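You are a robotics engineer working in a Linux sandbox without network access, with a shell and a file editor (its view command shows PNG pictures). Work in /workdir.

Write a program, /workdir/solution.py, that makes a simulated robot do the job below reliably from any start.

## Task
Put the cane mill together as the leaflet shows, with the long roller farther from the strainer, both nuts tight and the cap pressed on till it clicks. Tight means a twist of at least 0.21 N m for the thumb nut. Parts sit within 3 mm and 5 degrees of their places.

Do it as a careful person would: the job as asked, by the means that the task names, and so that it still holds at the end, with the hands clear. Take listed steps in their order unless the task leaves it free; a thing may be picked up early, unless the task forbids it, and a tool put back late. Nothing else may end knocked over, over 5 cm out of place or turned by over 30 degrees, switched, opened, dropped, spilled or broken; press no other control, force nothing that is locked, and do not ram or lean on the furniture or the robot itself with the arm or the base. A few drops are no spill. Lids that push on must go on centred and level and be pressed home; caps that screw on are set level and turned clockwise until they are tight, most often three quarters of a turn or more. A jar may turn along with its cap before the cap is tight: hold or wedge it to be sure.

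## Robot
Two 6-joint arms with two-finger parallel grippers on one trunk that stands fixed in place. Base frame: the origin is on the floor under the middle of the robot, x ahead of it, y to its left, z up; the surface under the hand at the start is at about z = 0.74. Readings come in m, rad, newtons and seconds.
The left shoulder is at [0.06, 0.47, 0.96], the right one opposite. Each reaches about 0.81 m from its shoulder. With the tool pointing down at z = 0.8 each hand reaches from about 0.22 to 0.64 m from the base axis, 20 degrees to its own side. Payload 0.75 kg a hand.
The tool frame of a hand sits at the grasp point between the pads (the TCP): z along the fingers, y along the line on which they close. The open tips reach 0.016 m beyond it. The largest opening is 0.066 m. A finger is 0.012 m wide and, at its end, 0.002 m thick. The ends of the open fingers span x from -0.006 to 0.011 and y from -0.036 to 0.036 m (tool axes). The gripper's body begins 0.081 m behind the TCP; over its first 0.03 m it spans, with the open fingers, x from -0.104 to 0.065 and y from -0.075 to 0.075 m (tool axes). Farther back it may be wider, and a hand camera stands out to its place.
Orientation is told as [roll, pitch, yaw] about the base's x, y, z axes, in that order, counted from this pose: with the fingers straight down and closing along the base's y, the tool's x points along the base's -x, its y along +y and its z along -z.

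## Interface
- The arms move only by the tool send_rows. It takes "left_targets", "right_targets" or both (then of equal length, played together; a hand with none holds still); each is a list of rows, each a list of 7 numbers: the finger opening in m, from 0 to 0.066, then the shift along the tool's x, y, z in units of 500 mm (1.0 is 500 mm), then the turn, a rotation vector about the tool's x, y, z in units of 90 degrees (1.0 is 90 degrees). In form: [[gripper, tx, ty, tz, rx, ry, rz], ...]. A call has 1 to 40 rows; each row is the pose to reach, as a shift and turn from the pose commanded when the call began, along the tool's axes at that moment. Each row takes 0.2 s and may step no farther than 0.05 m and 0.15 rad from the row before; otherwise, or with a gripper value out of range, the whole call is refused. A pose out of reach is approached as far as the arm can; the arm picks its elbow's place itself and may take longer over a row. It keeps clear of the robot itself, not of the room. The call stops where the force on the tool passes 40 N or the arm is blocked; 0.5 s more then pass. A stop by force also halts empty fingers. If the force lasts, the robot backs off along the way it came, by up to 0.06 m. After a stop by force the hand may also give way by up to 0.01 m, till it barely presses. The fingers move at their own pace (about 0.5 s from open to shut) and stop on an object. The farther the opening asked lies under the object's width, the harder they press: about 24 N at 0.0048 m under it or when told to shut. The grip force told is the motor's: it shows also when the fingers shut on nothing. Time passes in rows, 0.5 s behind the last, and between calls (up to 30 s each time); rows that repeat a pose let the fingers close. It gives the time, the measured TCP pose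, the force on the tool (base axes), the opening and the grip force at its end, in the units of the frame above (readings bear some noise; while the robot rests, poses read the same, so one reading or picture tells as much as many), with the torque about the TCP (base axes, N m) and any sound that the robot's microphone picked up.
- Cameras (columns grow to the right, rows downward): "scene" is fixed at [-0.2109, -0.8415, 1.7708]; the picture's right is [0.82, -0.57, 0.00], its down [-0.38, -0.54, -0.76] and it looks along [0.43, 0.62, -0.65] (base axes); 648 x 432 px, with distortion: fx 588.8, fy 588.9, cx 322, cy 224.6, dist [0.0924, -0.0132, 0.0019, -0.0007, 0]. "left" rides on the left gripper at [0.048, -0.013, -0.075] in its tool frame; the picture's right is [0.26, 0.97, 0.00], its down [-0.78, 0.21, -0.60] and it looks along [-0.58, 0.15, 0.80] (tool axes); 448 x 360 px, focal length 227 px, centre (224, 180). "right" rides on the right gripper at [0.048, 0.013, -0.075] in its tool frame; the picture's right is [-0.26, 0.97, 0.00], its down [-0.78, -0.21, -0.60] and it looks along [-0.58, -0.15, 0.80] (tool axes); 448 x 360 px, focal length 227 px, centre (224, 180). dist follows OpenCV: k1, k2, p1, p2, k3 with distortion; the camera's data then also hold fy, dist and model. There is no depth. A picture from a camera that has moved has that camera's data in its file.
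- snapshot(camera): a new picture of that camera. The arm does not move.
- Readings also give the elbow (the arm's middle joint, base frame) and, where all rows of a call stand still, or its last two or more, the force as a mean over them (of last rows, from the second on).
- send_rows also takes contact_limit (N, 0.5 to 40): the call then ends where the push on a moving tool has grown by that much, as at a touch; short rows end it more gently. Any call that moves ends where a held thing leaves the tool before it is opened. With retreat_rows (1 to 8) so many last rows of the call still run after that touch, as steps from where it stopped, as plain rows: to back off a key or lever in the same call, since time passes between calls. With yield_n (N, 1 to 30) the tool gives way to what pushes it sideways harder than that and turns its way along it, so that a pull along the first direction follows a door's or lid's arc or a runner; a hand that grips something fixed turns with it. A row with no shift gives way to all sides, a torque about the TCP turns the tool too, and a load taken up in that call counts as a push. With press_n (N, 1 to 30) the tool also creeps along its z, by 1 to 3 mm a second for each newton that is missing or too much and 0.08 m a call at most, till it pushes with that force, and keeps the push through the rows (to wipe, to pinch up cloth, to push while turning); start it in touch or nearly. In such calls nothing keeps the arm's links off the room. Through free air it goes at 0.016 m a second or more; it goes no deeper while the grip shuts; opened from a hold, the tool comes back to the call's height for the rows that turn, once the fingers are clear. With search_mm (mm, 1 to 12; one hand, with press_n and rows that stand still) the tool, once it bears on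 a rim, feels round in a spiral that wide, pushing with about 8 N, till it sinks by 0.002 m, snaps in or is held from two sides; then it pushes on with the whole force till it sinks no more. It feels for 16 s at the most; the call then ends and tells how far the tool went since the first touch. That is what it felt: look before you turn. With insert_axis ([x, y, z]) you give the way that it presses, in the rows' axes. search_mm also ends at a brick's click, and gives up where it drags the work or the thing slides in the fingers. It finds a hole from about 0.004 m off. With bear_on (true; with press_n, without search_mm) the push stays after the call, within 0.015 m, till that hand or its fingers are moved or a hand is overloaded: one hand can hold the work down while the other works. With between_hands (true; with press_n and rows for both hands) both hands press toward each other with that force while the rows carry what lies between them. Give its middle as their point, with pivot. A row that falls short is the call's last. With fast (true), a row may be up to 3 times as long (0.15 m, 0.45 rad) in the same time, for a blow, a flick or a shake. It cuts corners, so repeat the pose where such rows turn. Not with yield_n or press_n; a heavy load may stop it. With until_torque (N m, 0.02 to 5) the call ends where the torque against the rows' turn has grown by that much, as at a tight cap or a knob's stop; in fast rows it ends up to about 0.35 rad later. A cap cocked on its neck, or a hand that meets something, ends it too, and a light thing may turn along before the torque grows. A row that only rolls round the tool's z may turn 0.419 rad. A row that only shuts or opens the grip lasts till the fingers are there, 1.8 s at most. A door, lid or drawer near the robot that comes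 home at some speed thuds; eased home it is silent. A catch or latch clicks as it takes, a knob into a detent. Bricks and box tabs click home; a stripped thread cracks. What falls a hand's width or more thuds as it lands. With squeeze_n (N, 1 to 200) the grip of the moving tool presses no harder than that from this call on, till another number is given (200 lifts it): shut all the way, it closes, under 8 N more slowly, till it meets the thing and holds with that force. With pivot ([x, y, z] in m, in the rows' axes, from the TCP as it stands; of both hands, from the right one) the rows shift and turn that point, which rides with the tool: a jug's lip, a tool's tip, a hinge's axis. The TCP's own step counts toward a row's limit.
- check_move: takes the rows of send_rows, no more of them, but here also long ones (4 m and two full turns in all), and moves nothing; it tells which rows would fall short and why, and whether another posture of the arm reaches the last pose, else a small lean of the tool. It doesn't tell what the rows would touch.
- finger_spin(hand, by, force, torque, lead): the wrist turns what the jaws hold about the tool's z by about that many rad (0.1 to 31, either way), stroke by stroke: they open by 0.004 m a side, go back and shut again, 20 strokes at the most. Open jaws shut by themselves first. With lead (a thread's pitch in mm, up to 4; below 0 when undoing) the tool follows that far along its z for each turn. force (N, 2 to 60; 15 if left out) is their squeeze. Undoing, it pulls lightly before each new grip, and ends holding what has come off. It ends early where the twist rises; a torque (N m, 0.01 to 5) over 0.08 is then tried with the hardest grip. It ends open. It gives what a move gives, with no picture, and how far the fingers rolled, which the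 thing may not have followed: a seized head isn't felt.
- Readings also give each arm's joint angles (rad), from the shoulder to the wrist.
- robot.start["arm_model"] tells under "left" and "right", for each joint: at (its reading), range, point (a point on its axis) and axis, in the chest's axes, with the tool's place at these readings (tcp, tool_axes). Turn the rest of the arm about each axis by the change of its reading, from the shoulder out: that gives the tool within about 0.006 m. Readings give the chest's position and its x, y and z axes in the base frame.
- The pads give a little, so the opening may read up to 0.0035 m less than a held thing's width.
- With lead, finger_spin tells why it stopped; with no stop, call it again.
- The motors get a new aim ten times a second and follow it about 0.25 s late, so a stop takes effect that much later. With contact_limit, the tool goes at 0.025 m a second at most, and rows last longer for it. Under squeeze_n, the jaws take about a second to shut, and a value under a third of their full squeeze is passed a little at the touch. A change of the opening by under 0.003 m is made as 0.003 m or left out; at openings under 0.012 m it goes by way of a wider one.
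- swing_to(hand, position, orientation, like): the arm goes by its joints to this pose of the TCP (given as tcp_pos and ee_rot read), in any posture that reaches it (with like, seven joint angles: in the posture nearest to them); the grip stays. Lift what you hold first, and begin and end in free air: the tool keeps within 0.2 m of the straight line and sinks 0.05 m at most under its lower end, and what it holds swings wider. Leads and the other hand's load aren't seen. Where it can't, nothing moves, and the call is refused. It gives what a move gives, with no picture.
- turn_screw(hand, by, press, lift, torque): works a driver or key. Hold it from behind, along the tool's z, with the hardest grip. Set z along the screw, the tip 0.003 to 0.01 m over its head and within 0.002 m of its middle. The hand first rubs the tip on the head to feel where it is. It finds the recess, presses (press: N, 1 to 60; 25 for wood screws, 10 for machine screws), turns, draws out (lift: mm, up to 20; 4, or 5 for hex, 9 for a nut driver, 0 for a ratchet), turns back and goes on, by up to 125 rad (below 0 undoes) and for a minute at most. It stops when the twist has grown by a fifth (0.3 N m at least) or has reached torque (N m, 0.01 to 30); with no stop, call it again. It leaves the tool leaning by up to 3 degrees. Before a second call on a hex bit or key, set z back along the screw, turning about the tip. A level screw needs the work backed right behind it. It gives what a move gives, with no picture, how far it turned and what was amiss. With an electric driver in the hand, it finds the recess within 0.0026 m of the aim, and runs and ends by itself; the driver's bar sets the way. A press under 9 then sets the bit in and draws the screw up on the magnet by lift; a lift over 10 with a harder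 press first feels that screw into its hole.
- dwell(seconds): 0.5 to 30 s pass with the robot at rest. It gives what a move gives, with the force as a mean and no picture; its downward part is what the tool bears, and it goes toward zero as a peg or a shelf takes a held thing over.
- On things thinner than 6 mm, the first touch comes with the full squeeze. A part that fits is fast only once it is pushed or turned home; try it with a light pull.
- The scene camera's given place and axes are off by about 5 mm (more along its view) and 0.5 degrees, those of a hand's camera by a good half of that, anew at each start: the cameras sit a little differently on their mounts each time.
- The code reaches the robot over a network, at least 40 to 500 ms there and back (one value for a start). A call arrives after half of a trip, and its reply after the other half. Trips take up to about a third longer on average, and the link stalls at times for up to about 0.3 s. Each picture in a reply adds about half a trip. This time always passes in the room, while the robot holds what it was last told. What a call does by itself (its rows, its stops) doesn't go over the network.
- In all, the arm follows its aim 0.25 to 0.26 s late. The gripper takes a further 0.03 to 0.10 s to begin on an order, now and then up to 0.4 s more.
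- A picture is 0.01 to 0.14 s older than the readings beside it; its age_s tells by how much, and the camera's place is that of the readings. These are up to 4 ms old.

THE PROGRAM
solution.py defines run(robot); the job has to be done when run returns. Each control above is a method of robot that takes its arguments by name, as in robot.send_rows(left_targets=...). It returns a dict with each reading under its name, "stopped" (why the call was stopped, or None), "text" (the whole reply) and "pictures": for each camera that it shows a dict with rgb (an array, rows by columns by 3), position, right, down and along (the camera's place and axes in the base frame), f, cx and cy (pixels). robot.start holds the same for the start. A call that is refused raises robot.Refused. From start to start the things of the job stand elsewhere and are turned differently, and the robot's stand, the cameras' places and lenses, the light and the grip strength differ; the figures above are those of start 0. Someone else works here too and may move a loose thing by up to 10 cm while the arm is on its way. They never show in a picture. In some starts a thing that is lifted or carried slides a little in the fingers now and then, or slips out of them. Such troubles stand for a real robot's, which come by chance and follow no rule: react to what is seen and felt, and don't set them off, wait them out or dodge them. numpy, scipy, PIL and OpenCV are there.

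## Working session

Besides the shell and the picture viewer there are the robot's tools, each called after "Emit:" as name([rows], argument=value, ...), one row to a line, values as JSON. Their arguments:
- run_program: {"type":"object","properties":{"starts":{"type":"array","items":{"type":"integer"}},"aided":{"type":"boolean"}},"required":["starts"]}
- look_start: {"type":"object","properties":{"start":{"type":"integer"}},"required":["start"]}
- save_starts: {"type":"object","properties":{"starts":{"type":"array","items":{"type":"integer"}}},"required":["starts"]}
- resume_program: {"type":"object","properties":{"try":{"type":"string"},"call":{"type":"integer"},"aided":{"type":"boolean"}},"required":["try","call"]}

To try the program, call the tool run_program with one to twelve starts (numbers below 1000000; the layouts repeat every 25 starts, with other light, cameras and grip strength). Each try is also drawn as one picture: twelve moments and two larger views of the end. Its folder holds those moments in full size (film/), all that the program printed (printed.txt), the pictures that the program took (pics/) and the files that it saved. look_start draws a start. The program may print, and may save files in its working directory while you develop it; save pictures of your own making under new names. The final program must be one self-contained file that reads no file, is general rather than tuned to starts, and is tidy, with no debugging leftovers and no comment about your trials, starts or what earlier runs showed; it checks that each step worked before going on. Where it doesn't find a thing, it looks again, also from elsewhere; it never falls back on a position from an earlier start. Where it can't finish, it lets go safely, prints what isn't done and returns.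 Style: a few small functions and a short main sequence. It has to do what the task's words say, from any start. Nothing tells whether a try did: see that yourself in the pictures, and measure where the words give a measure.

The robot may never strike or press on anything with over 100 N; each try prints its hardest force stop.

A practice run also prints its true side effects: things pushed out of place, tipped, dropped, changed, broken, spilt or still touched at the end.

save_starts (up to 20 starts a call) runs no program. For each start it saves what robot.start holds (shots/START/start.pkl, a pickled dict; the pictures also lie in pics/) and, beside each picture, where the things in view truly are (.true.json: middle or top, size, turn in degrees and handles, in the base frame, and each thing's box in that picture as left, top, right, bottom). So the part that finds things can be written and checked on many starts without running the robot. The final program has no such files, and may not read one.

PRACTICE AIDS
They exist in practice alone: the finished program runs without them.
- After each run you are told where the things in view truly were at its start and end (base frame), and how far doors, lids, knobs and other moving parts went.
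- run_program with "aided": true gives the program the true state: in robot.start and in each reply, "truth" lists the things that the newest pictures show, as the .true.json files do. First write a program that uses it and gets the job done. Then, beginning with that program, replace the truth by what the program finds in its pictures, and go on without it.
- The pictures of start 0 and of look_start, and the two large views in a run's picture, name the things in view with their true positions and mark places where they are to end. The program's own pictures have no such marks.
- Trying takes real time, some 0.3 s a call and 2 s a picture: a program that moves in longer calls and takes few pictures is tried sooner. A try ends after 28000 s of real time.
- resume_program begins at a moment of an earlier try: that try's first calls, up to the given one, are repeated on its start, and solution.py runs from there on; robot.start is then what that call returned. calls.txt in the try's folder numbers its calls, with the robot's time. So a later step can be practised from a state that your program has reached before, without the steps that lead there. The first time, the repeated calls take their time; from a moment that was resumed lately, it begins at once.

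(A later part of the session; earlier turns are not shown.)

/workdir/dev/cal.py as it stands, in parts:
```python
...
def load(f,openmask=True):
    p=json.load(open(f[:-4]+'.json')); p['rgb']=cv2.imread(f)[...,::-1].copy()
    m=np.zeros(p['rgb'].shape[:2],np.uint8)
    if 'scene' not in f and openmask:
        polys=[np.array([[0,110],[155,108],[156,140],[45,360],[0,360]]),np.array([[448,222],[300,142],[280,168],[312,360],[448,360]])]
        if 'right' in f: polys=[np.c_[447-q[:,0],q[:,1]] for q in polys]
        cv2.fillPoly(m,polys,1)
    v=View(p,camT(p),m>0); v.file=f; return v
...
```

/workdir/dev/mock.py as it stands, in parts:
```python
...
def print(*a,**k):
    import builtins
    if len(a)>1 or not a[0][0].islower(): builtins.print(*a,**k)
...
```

```bash
cd /workdir; grep HEARD runs/041_*/dbg.txt | cut -c9-80; for s in 7 17; do awk '/===== cap/{p=1} p' runs/041_start$s/dbg.txt | grep -v "#ck\|travel\| see\|lift\|merit" | cut -c1-130 | head -30; echo; done
```

```text
_start1/dbg.txt:592 HEARD ['heard: thud']
_start15/dbg.txt:880 HEARD ['heard: snap']
_start17/dbg.txt:885 HEARD ['heard: snap']
_start7/dbg.txt:1000 HEARD ['heard: snap']
_start8/dbg.txt:1091 HEARD ['heard: snap']
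946 ===== cap right seat score 1.39 w 24.4 from [ 504.8 -342.1  739.1] tilts [20, 20] t 2497.8
950 SETBACK the cap is not where it was
966  recheck mill [ 0.3  1.2  0.1  1.2 -0.7 -1.2] f 0.64 762
966  found cap False f 0.84 [ 467.7 -435.7  737.7] 0
966 ===== cap right seat score 1.32 w 24.4 from [ 467.7 -435.7  737.7] tilts [20, 20] t 2555.0
974  grasp err [ 1.8  0.1  0.2 -1.1 -6.3  0.1]
974   TRUTH [0.459, -0.44, 0.748] -98.0 0 [0.74, 0.757]
977  hand [-0.9 -1.4 -0.3 -4.5 24.4  1.6] f 0.76 w 23.7
981  hand [  0.5  -0.1   2.1  -6.5 -15.5   2.6] f 0.71 w 23.7
981   turn long roller [  0.5  -0.4   0.1  -0.6  -0.2 -79.6] f 0.75 41 yaw -77
981   TRUTH [0.47, -0.023, 0.868] -73.0 0 [0.79, 0.945]
981  mill [-1.5 -0.3 -1.3] f 0.64 ERR [-3.  -3.1 31.1 18.9 -1.3 -2.6]
983   turn long roller [  0.3  -0.1   0.2   0.5   0.2 135.5] f 0.84 28 yaw -69
983   TRUTH [0.47, -0.023, 0.868] -73.0 0 [0.79, 0.945]
983  mill [-1.3 -0.  -1.3] f 0.60 ERR [ 0.4 -1.6 17.9 14.9 -0.2 14.7]
985  centre [[-0.8, -0.5, 11.9], [0.3, 0.6, 12.0]] [ 5.1  0.1 47.7]
985   TRUTH [0.47, -0.023, 0.955] 162.0 2 [0.946, 0.964]
987  sink 7.5 [[1.3, 1.2, 8.8], [0.2, 0.6, 3.2]] [ 2.   0.9 49.9]
988  hand [  1.   -0.   -0.4 -10.6  73.6   3.8] f 0.82 w 23.7
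989   lean 8 [6.48, 7.01, 14.3] 
990  cap [  0.   -0.    1.8 -51.3  43.4  49.6]
990   TRUTH [0.47, -0.023, 0.945] 162.0 4 [0.936, 0.955]
992  stand over right 0.69 tilt 28
995  placed [ 0.3 -0.3  1.3 -1.5  1.3 13.6] f 0.59 0.80
995   TRUTH [0.47, -0.023, 0.945] 163.0 0 [0.937, 0.954]
1000 HEARD ['heard: snap']
1000   lean 13 [3.24, 3.2, 19.0] ['heard: snap']
1001  leant [-0.   0.2  1.3] [-0.4  0.   0.3]
1004  placed [ 0.2 -0.4  0.6 -0.5  3.6 -9.1] f 0.60 0.81
1004   TRUTH [0.47, -0.023, 0.944] 163.0 0 [0.935, 0.952]

852 ===== cap right seat score 1.51 w 24.4 from [ 252.9 -335.9  741.1] tilts [28, 28] t 2237.4
859  grasp err [-0.2 -0.2 -1.4  0.7  4.2 -6. ]
859   TRUTH [0.251, -0.334, 0.748] -105.0 0 [0.74, 0.757]
862  hand [-0.4  0.1 -0.2  1.4 39.8 -0.8] f 0.83 w 24.0
866  hand [ -0.5  -0.2   1.   -2.5 -38.1   1.4] f 0.77 w 24.0
866   turn long roller [-0.2  0.2  0.3 -0.1 -0.1 -8. ] f 0.65 48 yaw -60
866   TRUTH [0.42, 0.027, 0.868] 28.0 0 [0.79, 0.945]
866  mill [-1.2 -1.9  0.7] f 0.63 ERR [-1.1  0.3 31.9 34.1 -1.6  1.9]
868   turn long roller [ -0.    0.2   0.4  -0.1  -0.  -15.6] f 0.76 29 yaw -61
868   TRUTH [0.42, 0.027, 0.868] 28.0 0 [0.79, 0.945]
868  mill [-1.1 -0.1  0.1] f 0.57 ERR [ -0.2  -2.7  15.5   4.3   8.9 -25. ]
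871  centre [[0.7, -0.1, 9.8], [-1.0, -0.5, 11.5], [-0.3, 0.7, 12.8]] [26.2  2.6 35.4]
871   TRUTH [0.419, 0.025, 0.957] -169.0 2 [0.948, 0.966]
872  sink 7.5 [[0.0, 1.0, 2.4]] [  3.1  -0.8 -13.8]
874   lean 8 [6.82, 8.15, 13.82] 
875  cap [ -0.1   0.7   0.5   6.    0.7 -19.1]
875   TRUTH [0.419, 0.026, 0.945] -172.0 1 [0.936, 0.954]
877  stand over right 0.65 tilt 28
880  placed [ 0.3  0.1  1.4  6.4  3.8 -9.7] f 0.60 0.82
880   TRUTH [0.42, 0.027, 0.945] -173.0 0 [0.937, 0.954]
885 HEARD ['heard: snap']
885   lean 13 [6.99, 7.49, 17.19] ['heard: snap']
886  leant [-0.3 -0.4 -0.8] [-1.6  1.  -1.7]
889  placed [ 0.6  0.2  0.1  1.5  4.1 -5.2] f 0.62 0.84
889   TRUTH [0.42, 0.027, 0.944] -173.0 0 [0.935, 0.952]
894   lean 16 [2.67, 3.71, 18.93] 
895  leant [ 0.9 -1.4  0.7] [ 0.3 -1.  -0.4]
898  placed [-0.   0.3 -0.2  0.7 -5.2 -6. ] f 0.62 0.84
898   TRUTH [0.42, 0.027, 0.944] -173.0 0 [0.935, 0.952]
903   lean 19 [0.86, 3.03, 19.2] 
```

```bash
cd /workdir && python - <<'E'
import pickle
L=pickle.load(open('runs/041_start7/log.pkl','rb')); print([ (k,v) for k,v in L[1000][2].items() if not k.startswith(('left','right','truth','text','pictures','chest'))])
E
f(){ awk -v k="===== $2" -v e="$3" 'index($0,k){p=1} p&&$0~e{print;exit} p' runs/041_start$1/dbg.txt | grep -v "#ck\|travel\| see\|lift\|merit\|relay" | cut -c1-125; }; for s in 10 22 14; do echo "S$s"; f $s crank "too high"; done; for s in 7 8 15 17; do echo S$s; f $s crank "===== cap" | grep -v "hand\|turn\|mill" | tail -12; done
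```

```text
[('stopped', None), ('time_s', 2641.7), ('heard', 'snap')]
S10
819 ===== crank right seat score 0.81 w 21.2 from [ 400.6 -149.9  740.4] tilts [35, 35] t 2392.9
826  grasp err [ 0.6 -0.3  1.1  0.1 -6.3 -0.8]
826   TRUTH [0.416, -0.202, 0.769] -82.0 0 [0.74, 0.798]
833   turn long roller [-0.2  0.2 -0.1 -0.  -0.1  8.8] f 0.67 50 yaw -86
833   TRUTH [0.469, 0.077, 0.868] 4.0 0 [0.79, 0.945]
833  mill [ 0.7 -0.2 -0.7] f 0.68 ERR [ -3.5  -3.1  47.3  -4.1   8.7 -16.7]
835   turn long roller [ -0.1  -0.2  -0.4  -2.   -0.6 150.3] f 0.60 50 yaw -77
835   TRUTH [0.469, 0.077, 0.868] 4.0 0 [0.79, 0.945]
835  mill [ 1.  -0.2 -0.3] f 0.66 ERR [  -0.5   -1.    39.4   -5.6   -0.9 -161.7]
837  centre [[1.4, 0.5, 31.8], [0.3, -0.6, 29.0]] [-18.6  12.1  -1.5]
837   TRUTH [0.418, 0.064, 0.976] -167.0 1 [0.947, 1.006]
838  sink 24.5 [[0.9, -0.3, 20.0]] [-15.5  10.3  -2.6]
841  centre [[-0.5, 0.7, 17.5], [0.2, 0.2, 18.6]] [-9.2 14.2  1. ]
841   TRUTH [0.418, 0.065, 0.966] -167.0 1 [0.937, 0.996]
844  sink 14.0 [[2.1, -0.2, 16.1], [0.5, 0.9, 15.7], [1.9, 0.5, 14.0]] [-26.    1.6  16.5]
845  hand [ -2.1  -1.1  -2.4  22.8 -51.2   5. ] f 0.75 w 21.5
847   turn long roller [  -0.2    0.1   -0.3    1.     1.  -245.1] f 0.56 17 yaw -91
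847   TRUTH [0.469, 0.077, 0.868] 4.0 0 [0.79, 0.945]
847  mill [ 0.6  0.2 -0.4] f 0.66 ERR [-0.4 -1.9 23.8 11.6  4.3 -7. ]
850  centre [[-0.8, 0.4, 20.9], [0.5, 0.6, 19.4], [0.7, 0.7, 19.5]] [-1.6  3.  13.8]
850   TRUTH [0.419, 0.065, 0.966] -166.0 1 [0.936, 0.996]
853  sink 14.0 [[0.0, 0.6, 15.1], [-0.1, 0.9, 14.1], [-1.5, 0.8, 12.2]] [-16.   10.8  19.4]
854  hand [ -0.7  -1.4  -2.4  27.3 -50.3  19. ] f 0.75 w 21.5
857  sink 9.7 [[-0.1, 0.8, 14.4], [-0.7, 2.3, 11.8], [-0.7, 1.0, 9.1]] [ 1.1 -4.  21.7]
860  sink 4.0 [[-0.1, 1.8, 8.9], [-0.1, 2.5, 6.2], [0.0, 2.6, 4.9]] [ 1.2 -2.2 21.3]
863  placed [  0.1  -0.2   7.1 101.6 -64.3 -42.8] f 0.54 0.76
863   TRUTH [0.417, 0.065, 0.949] -170.0 7 [0.913, 0.984]
863  stand over right 0.45 tilt 43
866  placed [ 0.3 -0.1  7.   3.   1.8 -0.1] f 0.76 0.85
866   TRUTH [0.417, 0.065, 0.949] -170.0 7 [0.913, 0.984]
866  stand over right 0.47 tilt 43
868 SETBACK the crank sits too high
S22
1262 ===== crank right seat score 0.81 w 21.2 from [ 387.7 -159.7  737.2] tilts [35, 35] t 2989.2
1270  grasp err [1.  0.  0.3 3.5 8.9 7.2]
1270   TRUTH [0.389, -0.216, 0.769] -88.0 0 [0.74, 0.798]
1273  hand [-1.4 -1.3 -0.  -3.  -1.4 -2. ] f 0.69 w 21.2
1276   turn long roller [ -0.2  -0.   -0.2   0.   -0.1 -12. ] f 0.70 41 yaw -37
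1276   TRUTH [0.52, 0.077, 0.868] -34.0 0 [0.79, 0.945]
1276  mill [-1.8 -2.3 -0.2] f 0.60 ERR [-3.  -1.5 43.9 -6.3  3.   4.8]
1278   turn long roller [-0.2 -0.  -0.3  0.  -0.  17.3] f 0.61 27 yaw -36
1278   TRUTH [0.52, 0.077, 0.868] -34.0 0 [0.79, 0.945]
1278  mill [-1.7 -2.2 -0.4] f 0.58 ERR [ -0.6  -1.6  37.3 -15.1  -2.1 -12.7]
1280  centre [[3.0, 1.3, 35.4], [-0.3, -0.6, 29.1]] [-2.6  5.   3. ]
1280   TRUTH [0.488, 0.031, 0.976] -126.0 0 [0.947, 1.005]
1281  sink 24.5 [[1.4, -0.5, 22.8]] [1.6 3.8 4.1]
1284  centre [[1.6, -0.7, 21.1], [-0.4, -0.1, 18.8]] [ 4.4  4.6 10.7]
1284   TRUTH [0.488, 0.032, 0.965] -125.0 0 [0.936, 0.994]
1285  sink 14.0 [[1.0, 0.3, 12.5]] [ 5.2 -1.2  9. ]
1286  hand [ -2.6  -0.6  -0.8   5.6 -28.1   0.6] f 0.64 w 21.2
1287  sink 9.1 [[1.0, 1.0, 8.1]] [  7.2  -2.  -13.6]
1288  sink 4.0 [[0.7, 1.2, 2.5]] [  5.2  -2.3 -15. ]
1291  placed [ 0.  -0.6  4.4 -0.1  7.1 39.4] f 0.52 0.43
1291   TRUTH [0.49, 0.031, 0.948] -124.0 5 [0.913, 0.983]
1291  stand over left 0.39 tilt 28
1296  placed [-0.2  0.4  5.8 72.8 -5.4 -1.6] f 0.60 0.69
1296   TRUTH [0.49, 0.031, 0.948] -124.0 5 [0.913, 0.983]
1296  stand over left 0.68 tilt 28
1298 SETBACK the crank sits too high
S14
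936 ===== crank right seat score 1.01 w 16.6 from [ 451.5 -220.7  739.7] tilts [20, 20] t 2468.3
944  grasp err [  0.5   0.7   0.1  11.9   7.9 -10.3]
944   TRUTH [0.509, -0.228, 0.769] -7.0 0 [0.74, 0.798]
947  hand [ 0.1 -1.1 -0.4 22.6  6.3  0.6] f 0.82 w 16.7
951   turn long roller [   0.     0.     0.     7.6   -2.6 -785.4] f 0.00 0 yaw -2
951   TRUTH [0.52, 0.027, 0.868] 133.0 0 [0.79, 0.945]
951  mill [ 1.  -0.4  0.3] f 0.66 ERR [  0.1  -3.4  44.2 -14.3   2.7  10.3]
953   turn long roller [   0.     0.     0.    11.4   -3.3 -785.3] f 0.00 0 yaw -2
953   TRUTH [0.52, 0.027, 0.868] 133.0 0 [0.79, 0.945]
953  mill [ 1.3 -0.2  0.1] f 0.66 ERR [ 0.2 -0.  29.3 -6.9 22.4 -2.8]
953  centre [] [-6.9 22.4 -2.8]
953   TRUTH [0.482, -0.007, 0.976] -137.0 1 [0.947, 1.006]
954  sink 24.5 [[-1.0, 0.3, 19.3]] [-16.4  24.6   6.6]
958  centre [[-0.4, -0.5, 15.5], [-0.4, 0.9, 25.4], [0.6, 0.2, 19.9]] [-14.3  19.8   2.2]
958   TRUTH [0.482, -0.007, 0.966] -137.0 1 [0.936, 0.997]
960  sink 14.0 [[0.6, 0.5, 17.9], [-1.5, 0.3, 9.1]] [-29.1  30.7   5.7]
961   wide 0.43 -> 0.64
961  hand [  -2.5    0.4  -13.5   11.1 -324.1  -10.6] f 0.64 w 16.7
963  hand [-1.6 -0.4  0.6  7.7 -1.8  6.1] f 0.69 w 16.7
963   turn long roller [   0.     0.     0.    11.4    0.9 -785.3] f 0.00 0 yaw -2
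963   TRUTH [0.52, 0.027, 0.868] 133.0 0 [0.79, 0.945]
963  mill [ 1.1 -0.2  0.4] f 0.65 ERR [   0.7    0.7   20.   199.1 -200.9  -19.6]
966  centre [[0.4, 0.3, 24.7], [-1.1, -1.7, 19.1], [-1.0, -0.4, 20.4]] [ 201.8 -181.1   -2.6]
966   TRUTH [0.478, -0.012, 0.952] -137.0 14 [0.907, 0.997]
967 SETBACK the crank does not go in
972  put down [397.2  12.  740. ] [ 1.1  1.7  1.1  6.  -4.3  2. ]
988  recheck mill [-0.2  0.3 -1.2 -0.8 -0.3  4.1] f 0.57 4104
988 ===== crank left seat score 1.22 w 16.6 from [398.3  13.7 740. ] tilts [10, 10] t 1367.3
997  grasp err [ 0.1  0.3 -1.3 -0.2  5.6  8.5]
997   TRUTH [0.37, -0.023, 0.769] -135.0 0 [0.74, 0.798]
1000  hand [ -0.1   0.5   0.5 -23.3 -18.    6. ] f 0.74 w 16.7
1004  hand [ -0.3   0.4   0.5 -20.3  12.3  -4.6] f 0.73 w 16.7
1004   turn long roller [   0.     0.     0.     2.7   -4.6 -785.4] f 0.00 0 yaw -1
1004   TRUTH [0.52, 0.027, 0.868] 133.0 0 [0.79, 0.945]
1004  mill [ 0.6 -1.4  0.3] f 0.59 ERR [ 0.9  2.4 51.1 19.1 -4.2  2.3]
1006   turn long roller [   0.     0.     0.     2.    -5.3 -785.4] f 0.00 0 yaw -2
1006   TRUTH [0.52, 0.027, 0.868] 133.0 0 [0.79, 0.945]
1006  mill [ 0.3 -1.3  0.2] f 0.59 ERR [ 2.   1.1 30.8 45.6  7.5  7.8]
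1010  centre [[-3.6, -1.7, 32.8], [0.4, -1.2, 23.7], [-0.2, 2.1, 28.6], [0.8, -1.5, 28.7]] [ 23.1  29.8 -12.9]
1010   TRUTH [0.485, 0.067, 0.979] 132.0 4 [0.947, 1.01]
1012  sink 24.5 [[0.4, 0.4, 31.1], [0.3, 1.2, 18.8]] [ 41.9  46.3 -12.8]
1013  hand [ -0.8   0.   -3.7   1.1 -74.7  -3.9] f 0.73 w 16.7
1016  centre [[0.1, 1.7, 28.7], [1.3, -0.6, 17.0], [-1.2, 0.8, 22.0]] [ -6.2  10.6 -15.4]
1016   TRUTH [0.482, 0.07, 0.969] 132.0 4 [0.938, 1.0]
1018  sink 14.0 [[0.4, -0.7, 16.3], [2.4, -1.3, 2.0]] [  6.1  22.2 -15.4]
1019  hand [ -1.5   0.4  -1.5   4.4   3.9 -14. ] f 0.58 w 16.7
1021  stand over left 0.67 tilt 28
1024  placed [  0.    1.1   8.3 -58.7 -23.6 -37.3] f 0.57 0.79
1024   TRUTH [0.483, 0.069, 0.949] 133.0 8 [0.911, 0.987]
1024  stand over left 0.69 tilt 28
1027  placed [ -0.3   0.9   8.5 -66.8 -22.6  13.5] f 0.56 0.71
1027   TRUTH [0.483, 0.069, 0.949] 133.0 8 [0.911, 0.987]
1027  stand over left 0.69 tilt 28
1029 SETBACK the crank sits too high
S7
930   TRUTH [0.419, -0.036, 0.965] -164.0 1 [0.935, 0.994]
932  sink 14.0 [[-0.3, 1.2, 15.5], [-2.0, 1.6, 11.2]] [-20.9   8.1 -17.9]
933   wide 0.48 -> 0.67
935   TRUTH [0.47, -0.023, 0.868] -73.0 0 [0.79, 0.945]
938  centre [[0.4, 0.6, 23.4], [-0.1, 0.5, 21.8], [-0.4, 0.0, 18.3]] [-6.2  2.  -8. ]
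938   TRUTH [0.419, -0.037, 0.964] -164.0 1 [0.934, 0.994]
939  sink 14.0 [[-0.3, 0.4, 10.5]] [-13.2   8.6 -20. ]
941  sink 4.0 [[-0.2, 0.7, 1.5]] [-16.1  16.2 -30.1]
943  stand over right 0.63 tilt 28
946  placed [ -0.6  -0.4   2.5   7.1 -29.9  14.1] f 0.65 0.79
946   TRUTH [0.418, -0.039, 0.945] -163.0 4 [0.912, 0.978]
946 ===== cap right seat score 1.39 w 24.4 from [ 504.8 -342.1  739.1] tilts [20, 20] t 2497.8
S8
1035   TRUTH [0.251, -0.226, 0.769] 79.0 0 [0.74, 0.798]
1042   TRUTH [0.419, 0.128, 0.868] 116.0 0 [0.79, 0.945]
1044   TRUTH [0.419, 0.128, 0.868] 116.0 0 [0.79, 0.945]
1048  centre [[0.7, 0.5, 27.0], [0.3, -0.2, 35.2], [-0.8, 0.7, 34.5], [0.5, -1.0, 31.2]] [ 17.8 -11.7  33.7]
1048   TRUTH [0.373, 0.099, 0.978] -151.0 2 [0.948, 1.007]
1049  sink 24.5 [[-0.2, -0.7, 20.8]] [ 3.2  5.3 24.2]
1051  centre [[0.4, 0.1, 18.1]] [ 4.3  6.4 19.3]
1051   TRUTH [0.373, 0.101, 0.966] -152.0 2 [0.935, 0.997]
1053  sink 14.0 [[1.2, 1.3, 15.8], [0.8, 0.6, -3.2]] [-16.6  16.8  13.7]
1057  placed [  0.4   0.2   0.4  19.9 -27.9  20.2] f 0.58 0.77
1057   TRUTH [0.372, 0.102, 0.945] -152.0 4 [0.912, 0.978]
1057 ===== cap right seat score 1.34 w 24.4 from [432.6 -75.3 740.8] tilts [41, 41] t 3005.2
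S15
829   TRUTH [0.47, -0.023, 0.868] -122.0 0 [0.79, 0.945]
831  centre [[0.5, 1.5, 32.3], [-0.5, 0.0, 29.6]] [-10.6   4.9  -5.3]
831   TRUTH [0.442, -0.068, 0.977] -121.0 0 [0.948, 1.006]
832  sink 24.5 [[0.9, 1.0, 22.6]] [-5.2  0.3 -6.7]
836  centre [[0.5, 1.0, 19.1], [-0.2, -0.5, 17.0], [0.4, 1.1, 24.0]] [-7.1 -1.  -1.6]
836   TRUTH [0.443, -0.067, 0.971] -121.0 0 [0.942, 1.0]
838  sink 14.0 [[1.1, 0.5, 15.0], [0.9, 0.6, 12.7]] [-24.9  10.2  -0.6]
841  sink 8.5 [[1.2, 0.8, 10.6], [1.0, 0.8, 6.7]] [-19.6  21.1  12.9]
843  sink 4.0 [[0.9, 1.0, 5.1], [1.1, 0.8, 2.7]] [-25.4  27.1  14.3]
846  placed [ 0.3  0.2  0.7 -9.4 -9.  14.2] f 0.61 0.62
846   TRUTH [0.442, -0.069, 0.945] -121.0 4 [0.912, 0.978]
846 ===== cap right seat score 1.25 w 24.4 from [ 311.8 -402.9  737.6] tilts [20, 20] t 2525.1
S17
835   TRUTH [0.42, 0.027, 0.868] 30.0 0 [0.79, 0.945]
839  centre [[0.6, 0.6, 31.6], [-0.6, 1.0, 31.3], [0.4, -0.7, 27.5], [0.6, -0.2, 32.8]] [-4.6 -3.8 -5.4]
839   TRUTH [0.374, 0.0, 0.979] -150.0 1 [0.948, 1.009]
841  sink 24.5 [[0.1, 1.4, 27.4], [-1.2, 0.0, 19.3]] [-15.4  15.9 -17.1]
844  centre [[-0.5, 1.0, 19.0], [0.0, 0.1, 19.0]] [-16.8   7.6  -8.5]
844   TRUTH [0.374, 0.001, 0.965] -150.0 1 [0.936, 0.995]
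845  sink 14.0 [[0.4, 0.4, 13.2]] [-18.1  10.9 -20. ]
848  sink 8.6 [[0.9, 0.9, 12.0], [0.5, 1.0, 4.4]] [-27.6  17.8 -23.9]
849  sink 4.0 [[1.0, 1.5, 2.1]] [-26.7  16.  -23.4]
852  placed [ -0.4  -0.4   2.5  25.1 -26.1 -41.1] f 0.65 0.72
852   TRUTH [0.373, 0.001, 0.945] -152.0 4 [0.911, 0.978]
852 ===== cap right seat score 1.51 w 24.4 from [ 252.9 -335.9  741.1] tilts [28, 28] t 2237.4
```

```bash
cd /workdir && cat > dev/seg.sh <<'E'
#!/bin/bash
# seg.sh RUN_startS from to [width] [exclude]
awk -v a=$2 -v b=$3 '$1>=a && $1<=b' /workdir/runs/$1/dbg.txt | grep -v "#ck\|travel\|lift\|relay\|${5:-NOTHING}" | sed 's/the commanded pose is now the measured one.*//; s/  */ /g; s/\[ /[/g' | cut -c1-${4:-120}
E
chmod +x dev/seg.sh; for s in 1 3 8 10 14 15 16 20 22 24 7; do echo S$s $(grep SETBACK runs/041_start$s/dbg.txt | grep -v "cap does not" | awk '{printf "%s ",$1}'); done; python - <<'E'
import pickle
for s in (7,8,17):
    L=pickle.load(open(f'runs/041_start{s}/log.pkl','rb'))
    for l in L[::-1]:
        T=[t for t in l[2].get('truth',[]) if 'crank' in t['name']]
        if T: print(s,T[0]['centre'],T[0].get('tilt'),T[0]['foot_top_z']); break
E
dev/seg.sh 041_start1 560 800 110 "turned\| see\|merit" | head -70
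```

```text
S1 415 557 597 795 902 983 1069
S3 267 378 380 416 449 451
S8 147 167 546 664
S10 291 868 917 976 1104 1185
S14 842 886 887 967 1029 1054 1133 1283
S15 749
S16 119 412 612 772 809 945
S20 100 779 888 978 1044
S22 291 293 326 602 1073 1147 1182 1203 1298 1319 1341 1353 1366
S24 306 318 330 342 354
S7 731 889 950
7 [0.418, -0.038, 0.945] 3 [0.912, 0.978]
8 [0.372, 0.102, 0.945] 3 [0.912, 0.978]
17 [0.372, 0.0, 0.944] 4 [0.911, 0.978]
568 recheck mill [-0.4 -0.1 -0.2 -2.5 0.3 -0.5] f 0.67 3024
568 found nut False f 0.44 [539.1 91. 890.4] 0
568 found nut False f 0.44 [539.1 91. 890.4] 0
568 found nut True f 0.75 [544.2 91.6 909.3] 150
568 ===== nut left seat score 1.25 w 30.0 from [544.2 91.6 909.3] tilts [60, 90] t 1432.2
574 grasp err [0.3 0.6 0.2 1.8 5.8 4.1]
574 TRUTH [0.535, 0.095, 0.898] -11.0 30 [0.881, 0.915]
582 mill [-0.1 1.1 -0.4] f 0.59 ERR [0.4 4.1 32.7 -2.8 -4.5 0. ]
584 mill [-1.9 0.2 -0.1] f 0.62 ERR [1.7 -0.6 24. 8. -7.5 -19.5]
588 centre [[0.4, 0.5, 18.1], [-0.4, -1.1, 17.7], [-0.4, -0.9, 14.2], [0.2, 0.5, 15.6]] [3. 5.1 1.1]
588 TRUTH [0.518, 0.093, 0.916] 2.0 179 [0.908, 0.924]
589 sink 11.0 [[0.1, 1.0, 9.8]] [-2.1 0.3 2.7]
591 sink 10.0 [[0.2, -0.1, 8.7]] [-4.3 0.9 1.4]
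592 HEARD ['heard: thud']
593 stroke left 27 tilt 22
597 placed [-0.2 -0.2 -3.7 10.4 13.7 -32.4] f 0.59 0.24
597 TRUTH [0.482, 0.06, 0.792] 105.0 0 [0.784, 0.8]
597 SETBACK the nut is not in its seat
608 recheck mill [-0.5 -0.1 0.1 -2.9 0.1 -1.4] f 0.68 2997
608 found nut False f 0.26 [563.8 95.9 782. ] 0
608 found nut False f 0.26 [563.8 95.9 782. ] 0
608 found nut True f 0.68 [484. 53.6 782.6] 13
608 ===== nut left seat score 1.00 w 30.0 from [484. 53.6 782.6] tilts [35, 36] t 1533.5
616 grasp err [0.3 0.3 -1.4 1.8 4.3 4.1]
616 TRUTH [0.482, 0.06, 0.792] 105.0 0 [0.784, 0.8]
622 mill [1.6 0.4 -0.1] f 0.65 ERR [-3.3 2.8 31. 1.5 11.1 15.6]
624 mill [2. 0.6 -0.1] f 0.62 ERR [-0.7 -0.5 25.3 -2.8 9.6 6. ]
626 centre [[0.4, 0.4, 19.3], [0.4, 0.3, 16.7]] [3.3 3.4 -1.8]
626 TRUTH [0.521, 0.093, 0.912] 118.0 0 [0.904, 0.92]
628 sink 11.0 [[2.0, -0.0, 11.6], [0.8, -0.4, 7.4]] [-0.4 -6.6 -18. ]
629 wide 0.54 -> 0.70
629 hand [2.4 -0.4 -4.3 5.2 158. -8.7] f 0.70 w 27.7
631 stroke left 27 tilt 22
634 placed [-0.7 -0.4 7. 13.1 3.1 37.5] f 0.60 0.73
634 TRUTH [0.52, 0.092, 0.902] 119.0 0 [0.894, 0.91]
718 placed [-0.4 -0.3 0.4 11.9 3.8 393.4] f 0.58 0.72
718 TRUTH [0.52, 0.092, 0.895] 104.0 0 [0.887, 0.903]
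718 ===== nut left RELAY score 0.78 w 30.0 from [410. 220.5 759.7] tilts [44, 30] t 1880.3
725 grasp err [0.5 -0.9 0.1 -4.4 -2.3 -3.4]
725 TRUTH [0.408, 0.224, 0.748] 14.0 0 [0.74, 0.756]
728 hand [1.7 1.6 1. -2.7 -10. 9.7] f 0.73 w 29.7
734 put down [409.3 223.1 754.6] [0.5 -0.2 -1. 2.5 2.5 3.4]
751 recheck mill [0.1 0.2 0.5 -2.5 -2.1 1.1] f 0.68 1893
751 found nut False f 0.21 [519.7 90.9 889.1] 0
751 found nut False f 0.21 [519.7 90.9 889.1] 0
751 found nut True f 0.65 [395.8 235.4 755.8] 88
751 ===== nut left seat score 1.29 w 30.0 from [395.8 235.4 755.8] tilts [19, 70] t 1968.1
758 grasp err [0.9 0.3 -0.2 -0.6 2. -4.6]
758 TRUTH [0.398, 0.235, 0.754] 60.0 90 [0.734, 0.775]
761 hand [0.8 0. -3.3 -0.9 -11.4 1.6] f 0.73 w 27.9
764 mill [0.4 -0.4 0.1] f 0.66 ERR [-2.3 3.8 34.8 0.7 4.8 -1.9]
766 mill [0.6 -0.3 0.2] f 0.67 ERR [0.1 -0.1 21.6 7.5 0.5 -28.1]
769 centre [[0.2, -0.0, 18.4], [0.7, 0.2, 18.6], [-0.5, 0.2, 14.9]] [0.9 1.4 -34.5]
769 TRUTH [0.523, -0.094, 0.912] 133.0 3 [0.903, 0.921]
772 sink 11.0 [[0.3, -0.5, 12.1], [0.9, -0.9, 12.1], [0.7, -1.6, 12.1]] [-5.7 -7.7 -35.8]
774 hand [1.7 -0.3 -3.4 -0.8 -28.3 2.6] f 0.70 w 27.7
774 mill [0.2 -0.3 0.2] f 0.70 ERR [-3.1 2.7 15.5 -3.4 -22.4 5.6]
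776 centre [[-0.2, -0.7, 16.5], [-0.0, 0.2, 16.2]] [-2.5 0.8 30.8]
776 TRUTH [0.527, -0.095, 0.914] 136.0 1 [0.905, 0.922]
779 sink 11.0 [[-0.0, -0.7, 11.7], [-0.5, -2.7, 12.1], [-1.3, -3.0, 11.6]] [-6.7 0.5 29.2]
781 mill [0.5 -0.3 0.2] f 0.69 ERR [-0.5 1.5 14.6 12.4 1.8 49.6]
784 centre [[1.3, 0.4, 18.2], [2.0, -1.0, 19.0], [1.5, -0.2, 16.2]] [3.9 0.2 56.1]
784 TRUTH [0.53, -0.095, 0.914] 137.0 0 [0.906, 0.922]
786 sink 11.0 [[1.4, -0.3, 11.4], [3.5, 0.9, 10.7]] [-2. 8.8 64.5]
788 sink 10.0 [[3.4, 0.5, 9.9]] [-1.7 3.4 57.6]
790 stroke right 29 tilt 22
795 placed [-0.1 0.5 -1. -14.8 4.8 -206. ] f 0.65 0.19
795 TRUTH [0.536, -0.097, 0.898] 137.0 27 [0.882, 0.914]
795 SETBACK the nut is not in its seat
```

```bash
cd /workdir && ls && wc -l src/*
```

```text
build.py
d.sh
dev
lay.py
lay2.py
pics
plot.py
runs
shots
solution.py
src
start0
v
   107 src/a_geom.py
    94 src/b_shape.py
    65 src/c_parts.py
   129 src/d_fit.py
   128 src/e_kin.py
   115 src/e_room.py
   218 src/f_arm.py
   197 src/g_plan.py
    70 src/h_calib.py
   157 src/i_cell.py
   168 src/j_find.py
   162 src/k_hold.py
   138 src/l_survey.py
   181 src/m_steps.py
   110 src/n_nuts.py
   110 src/o_main.py
  2149 total
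```

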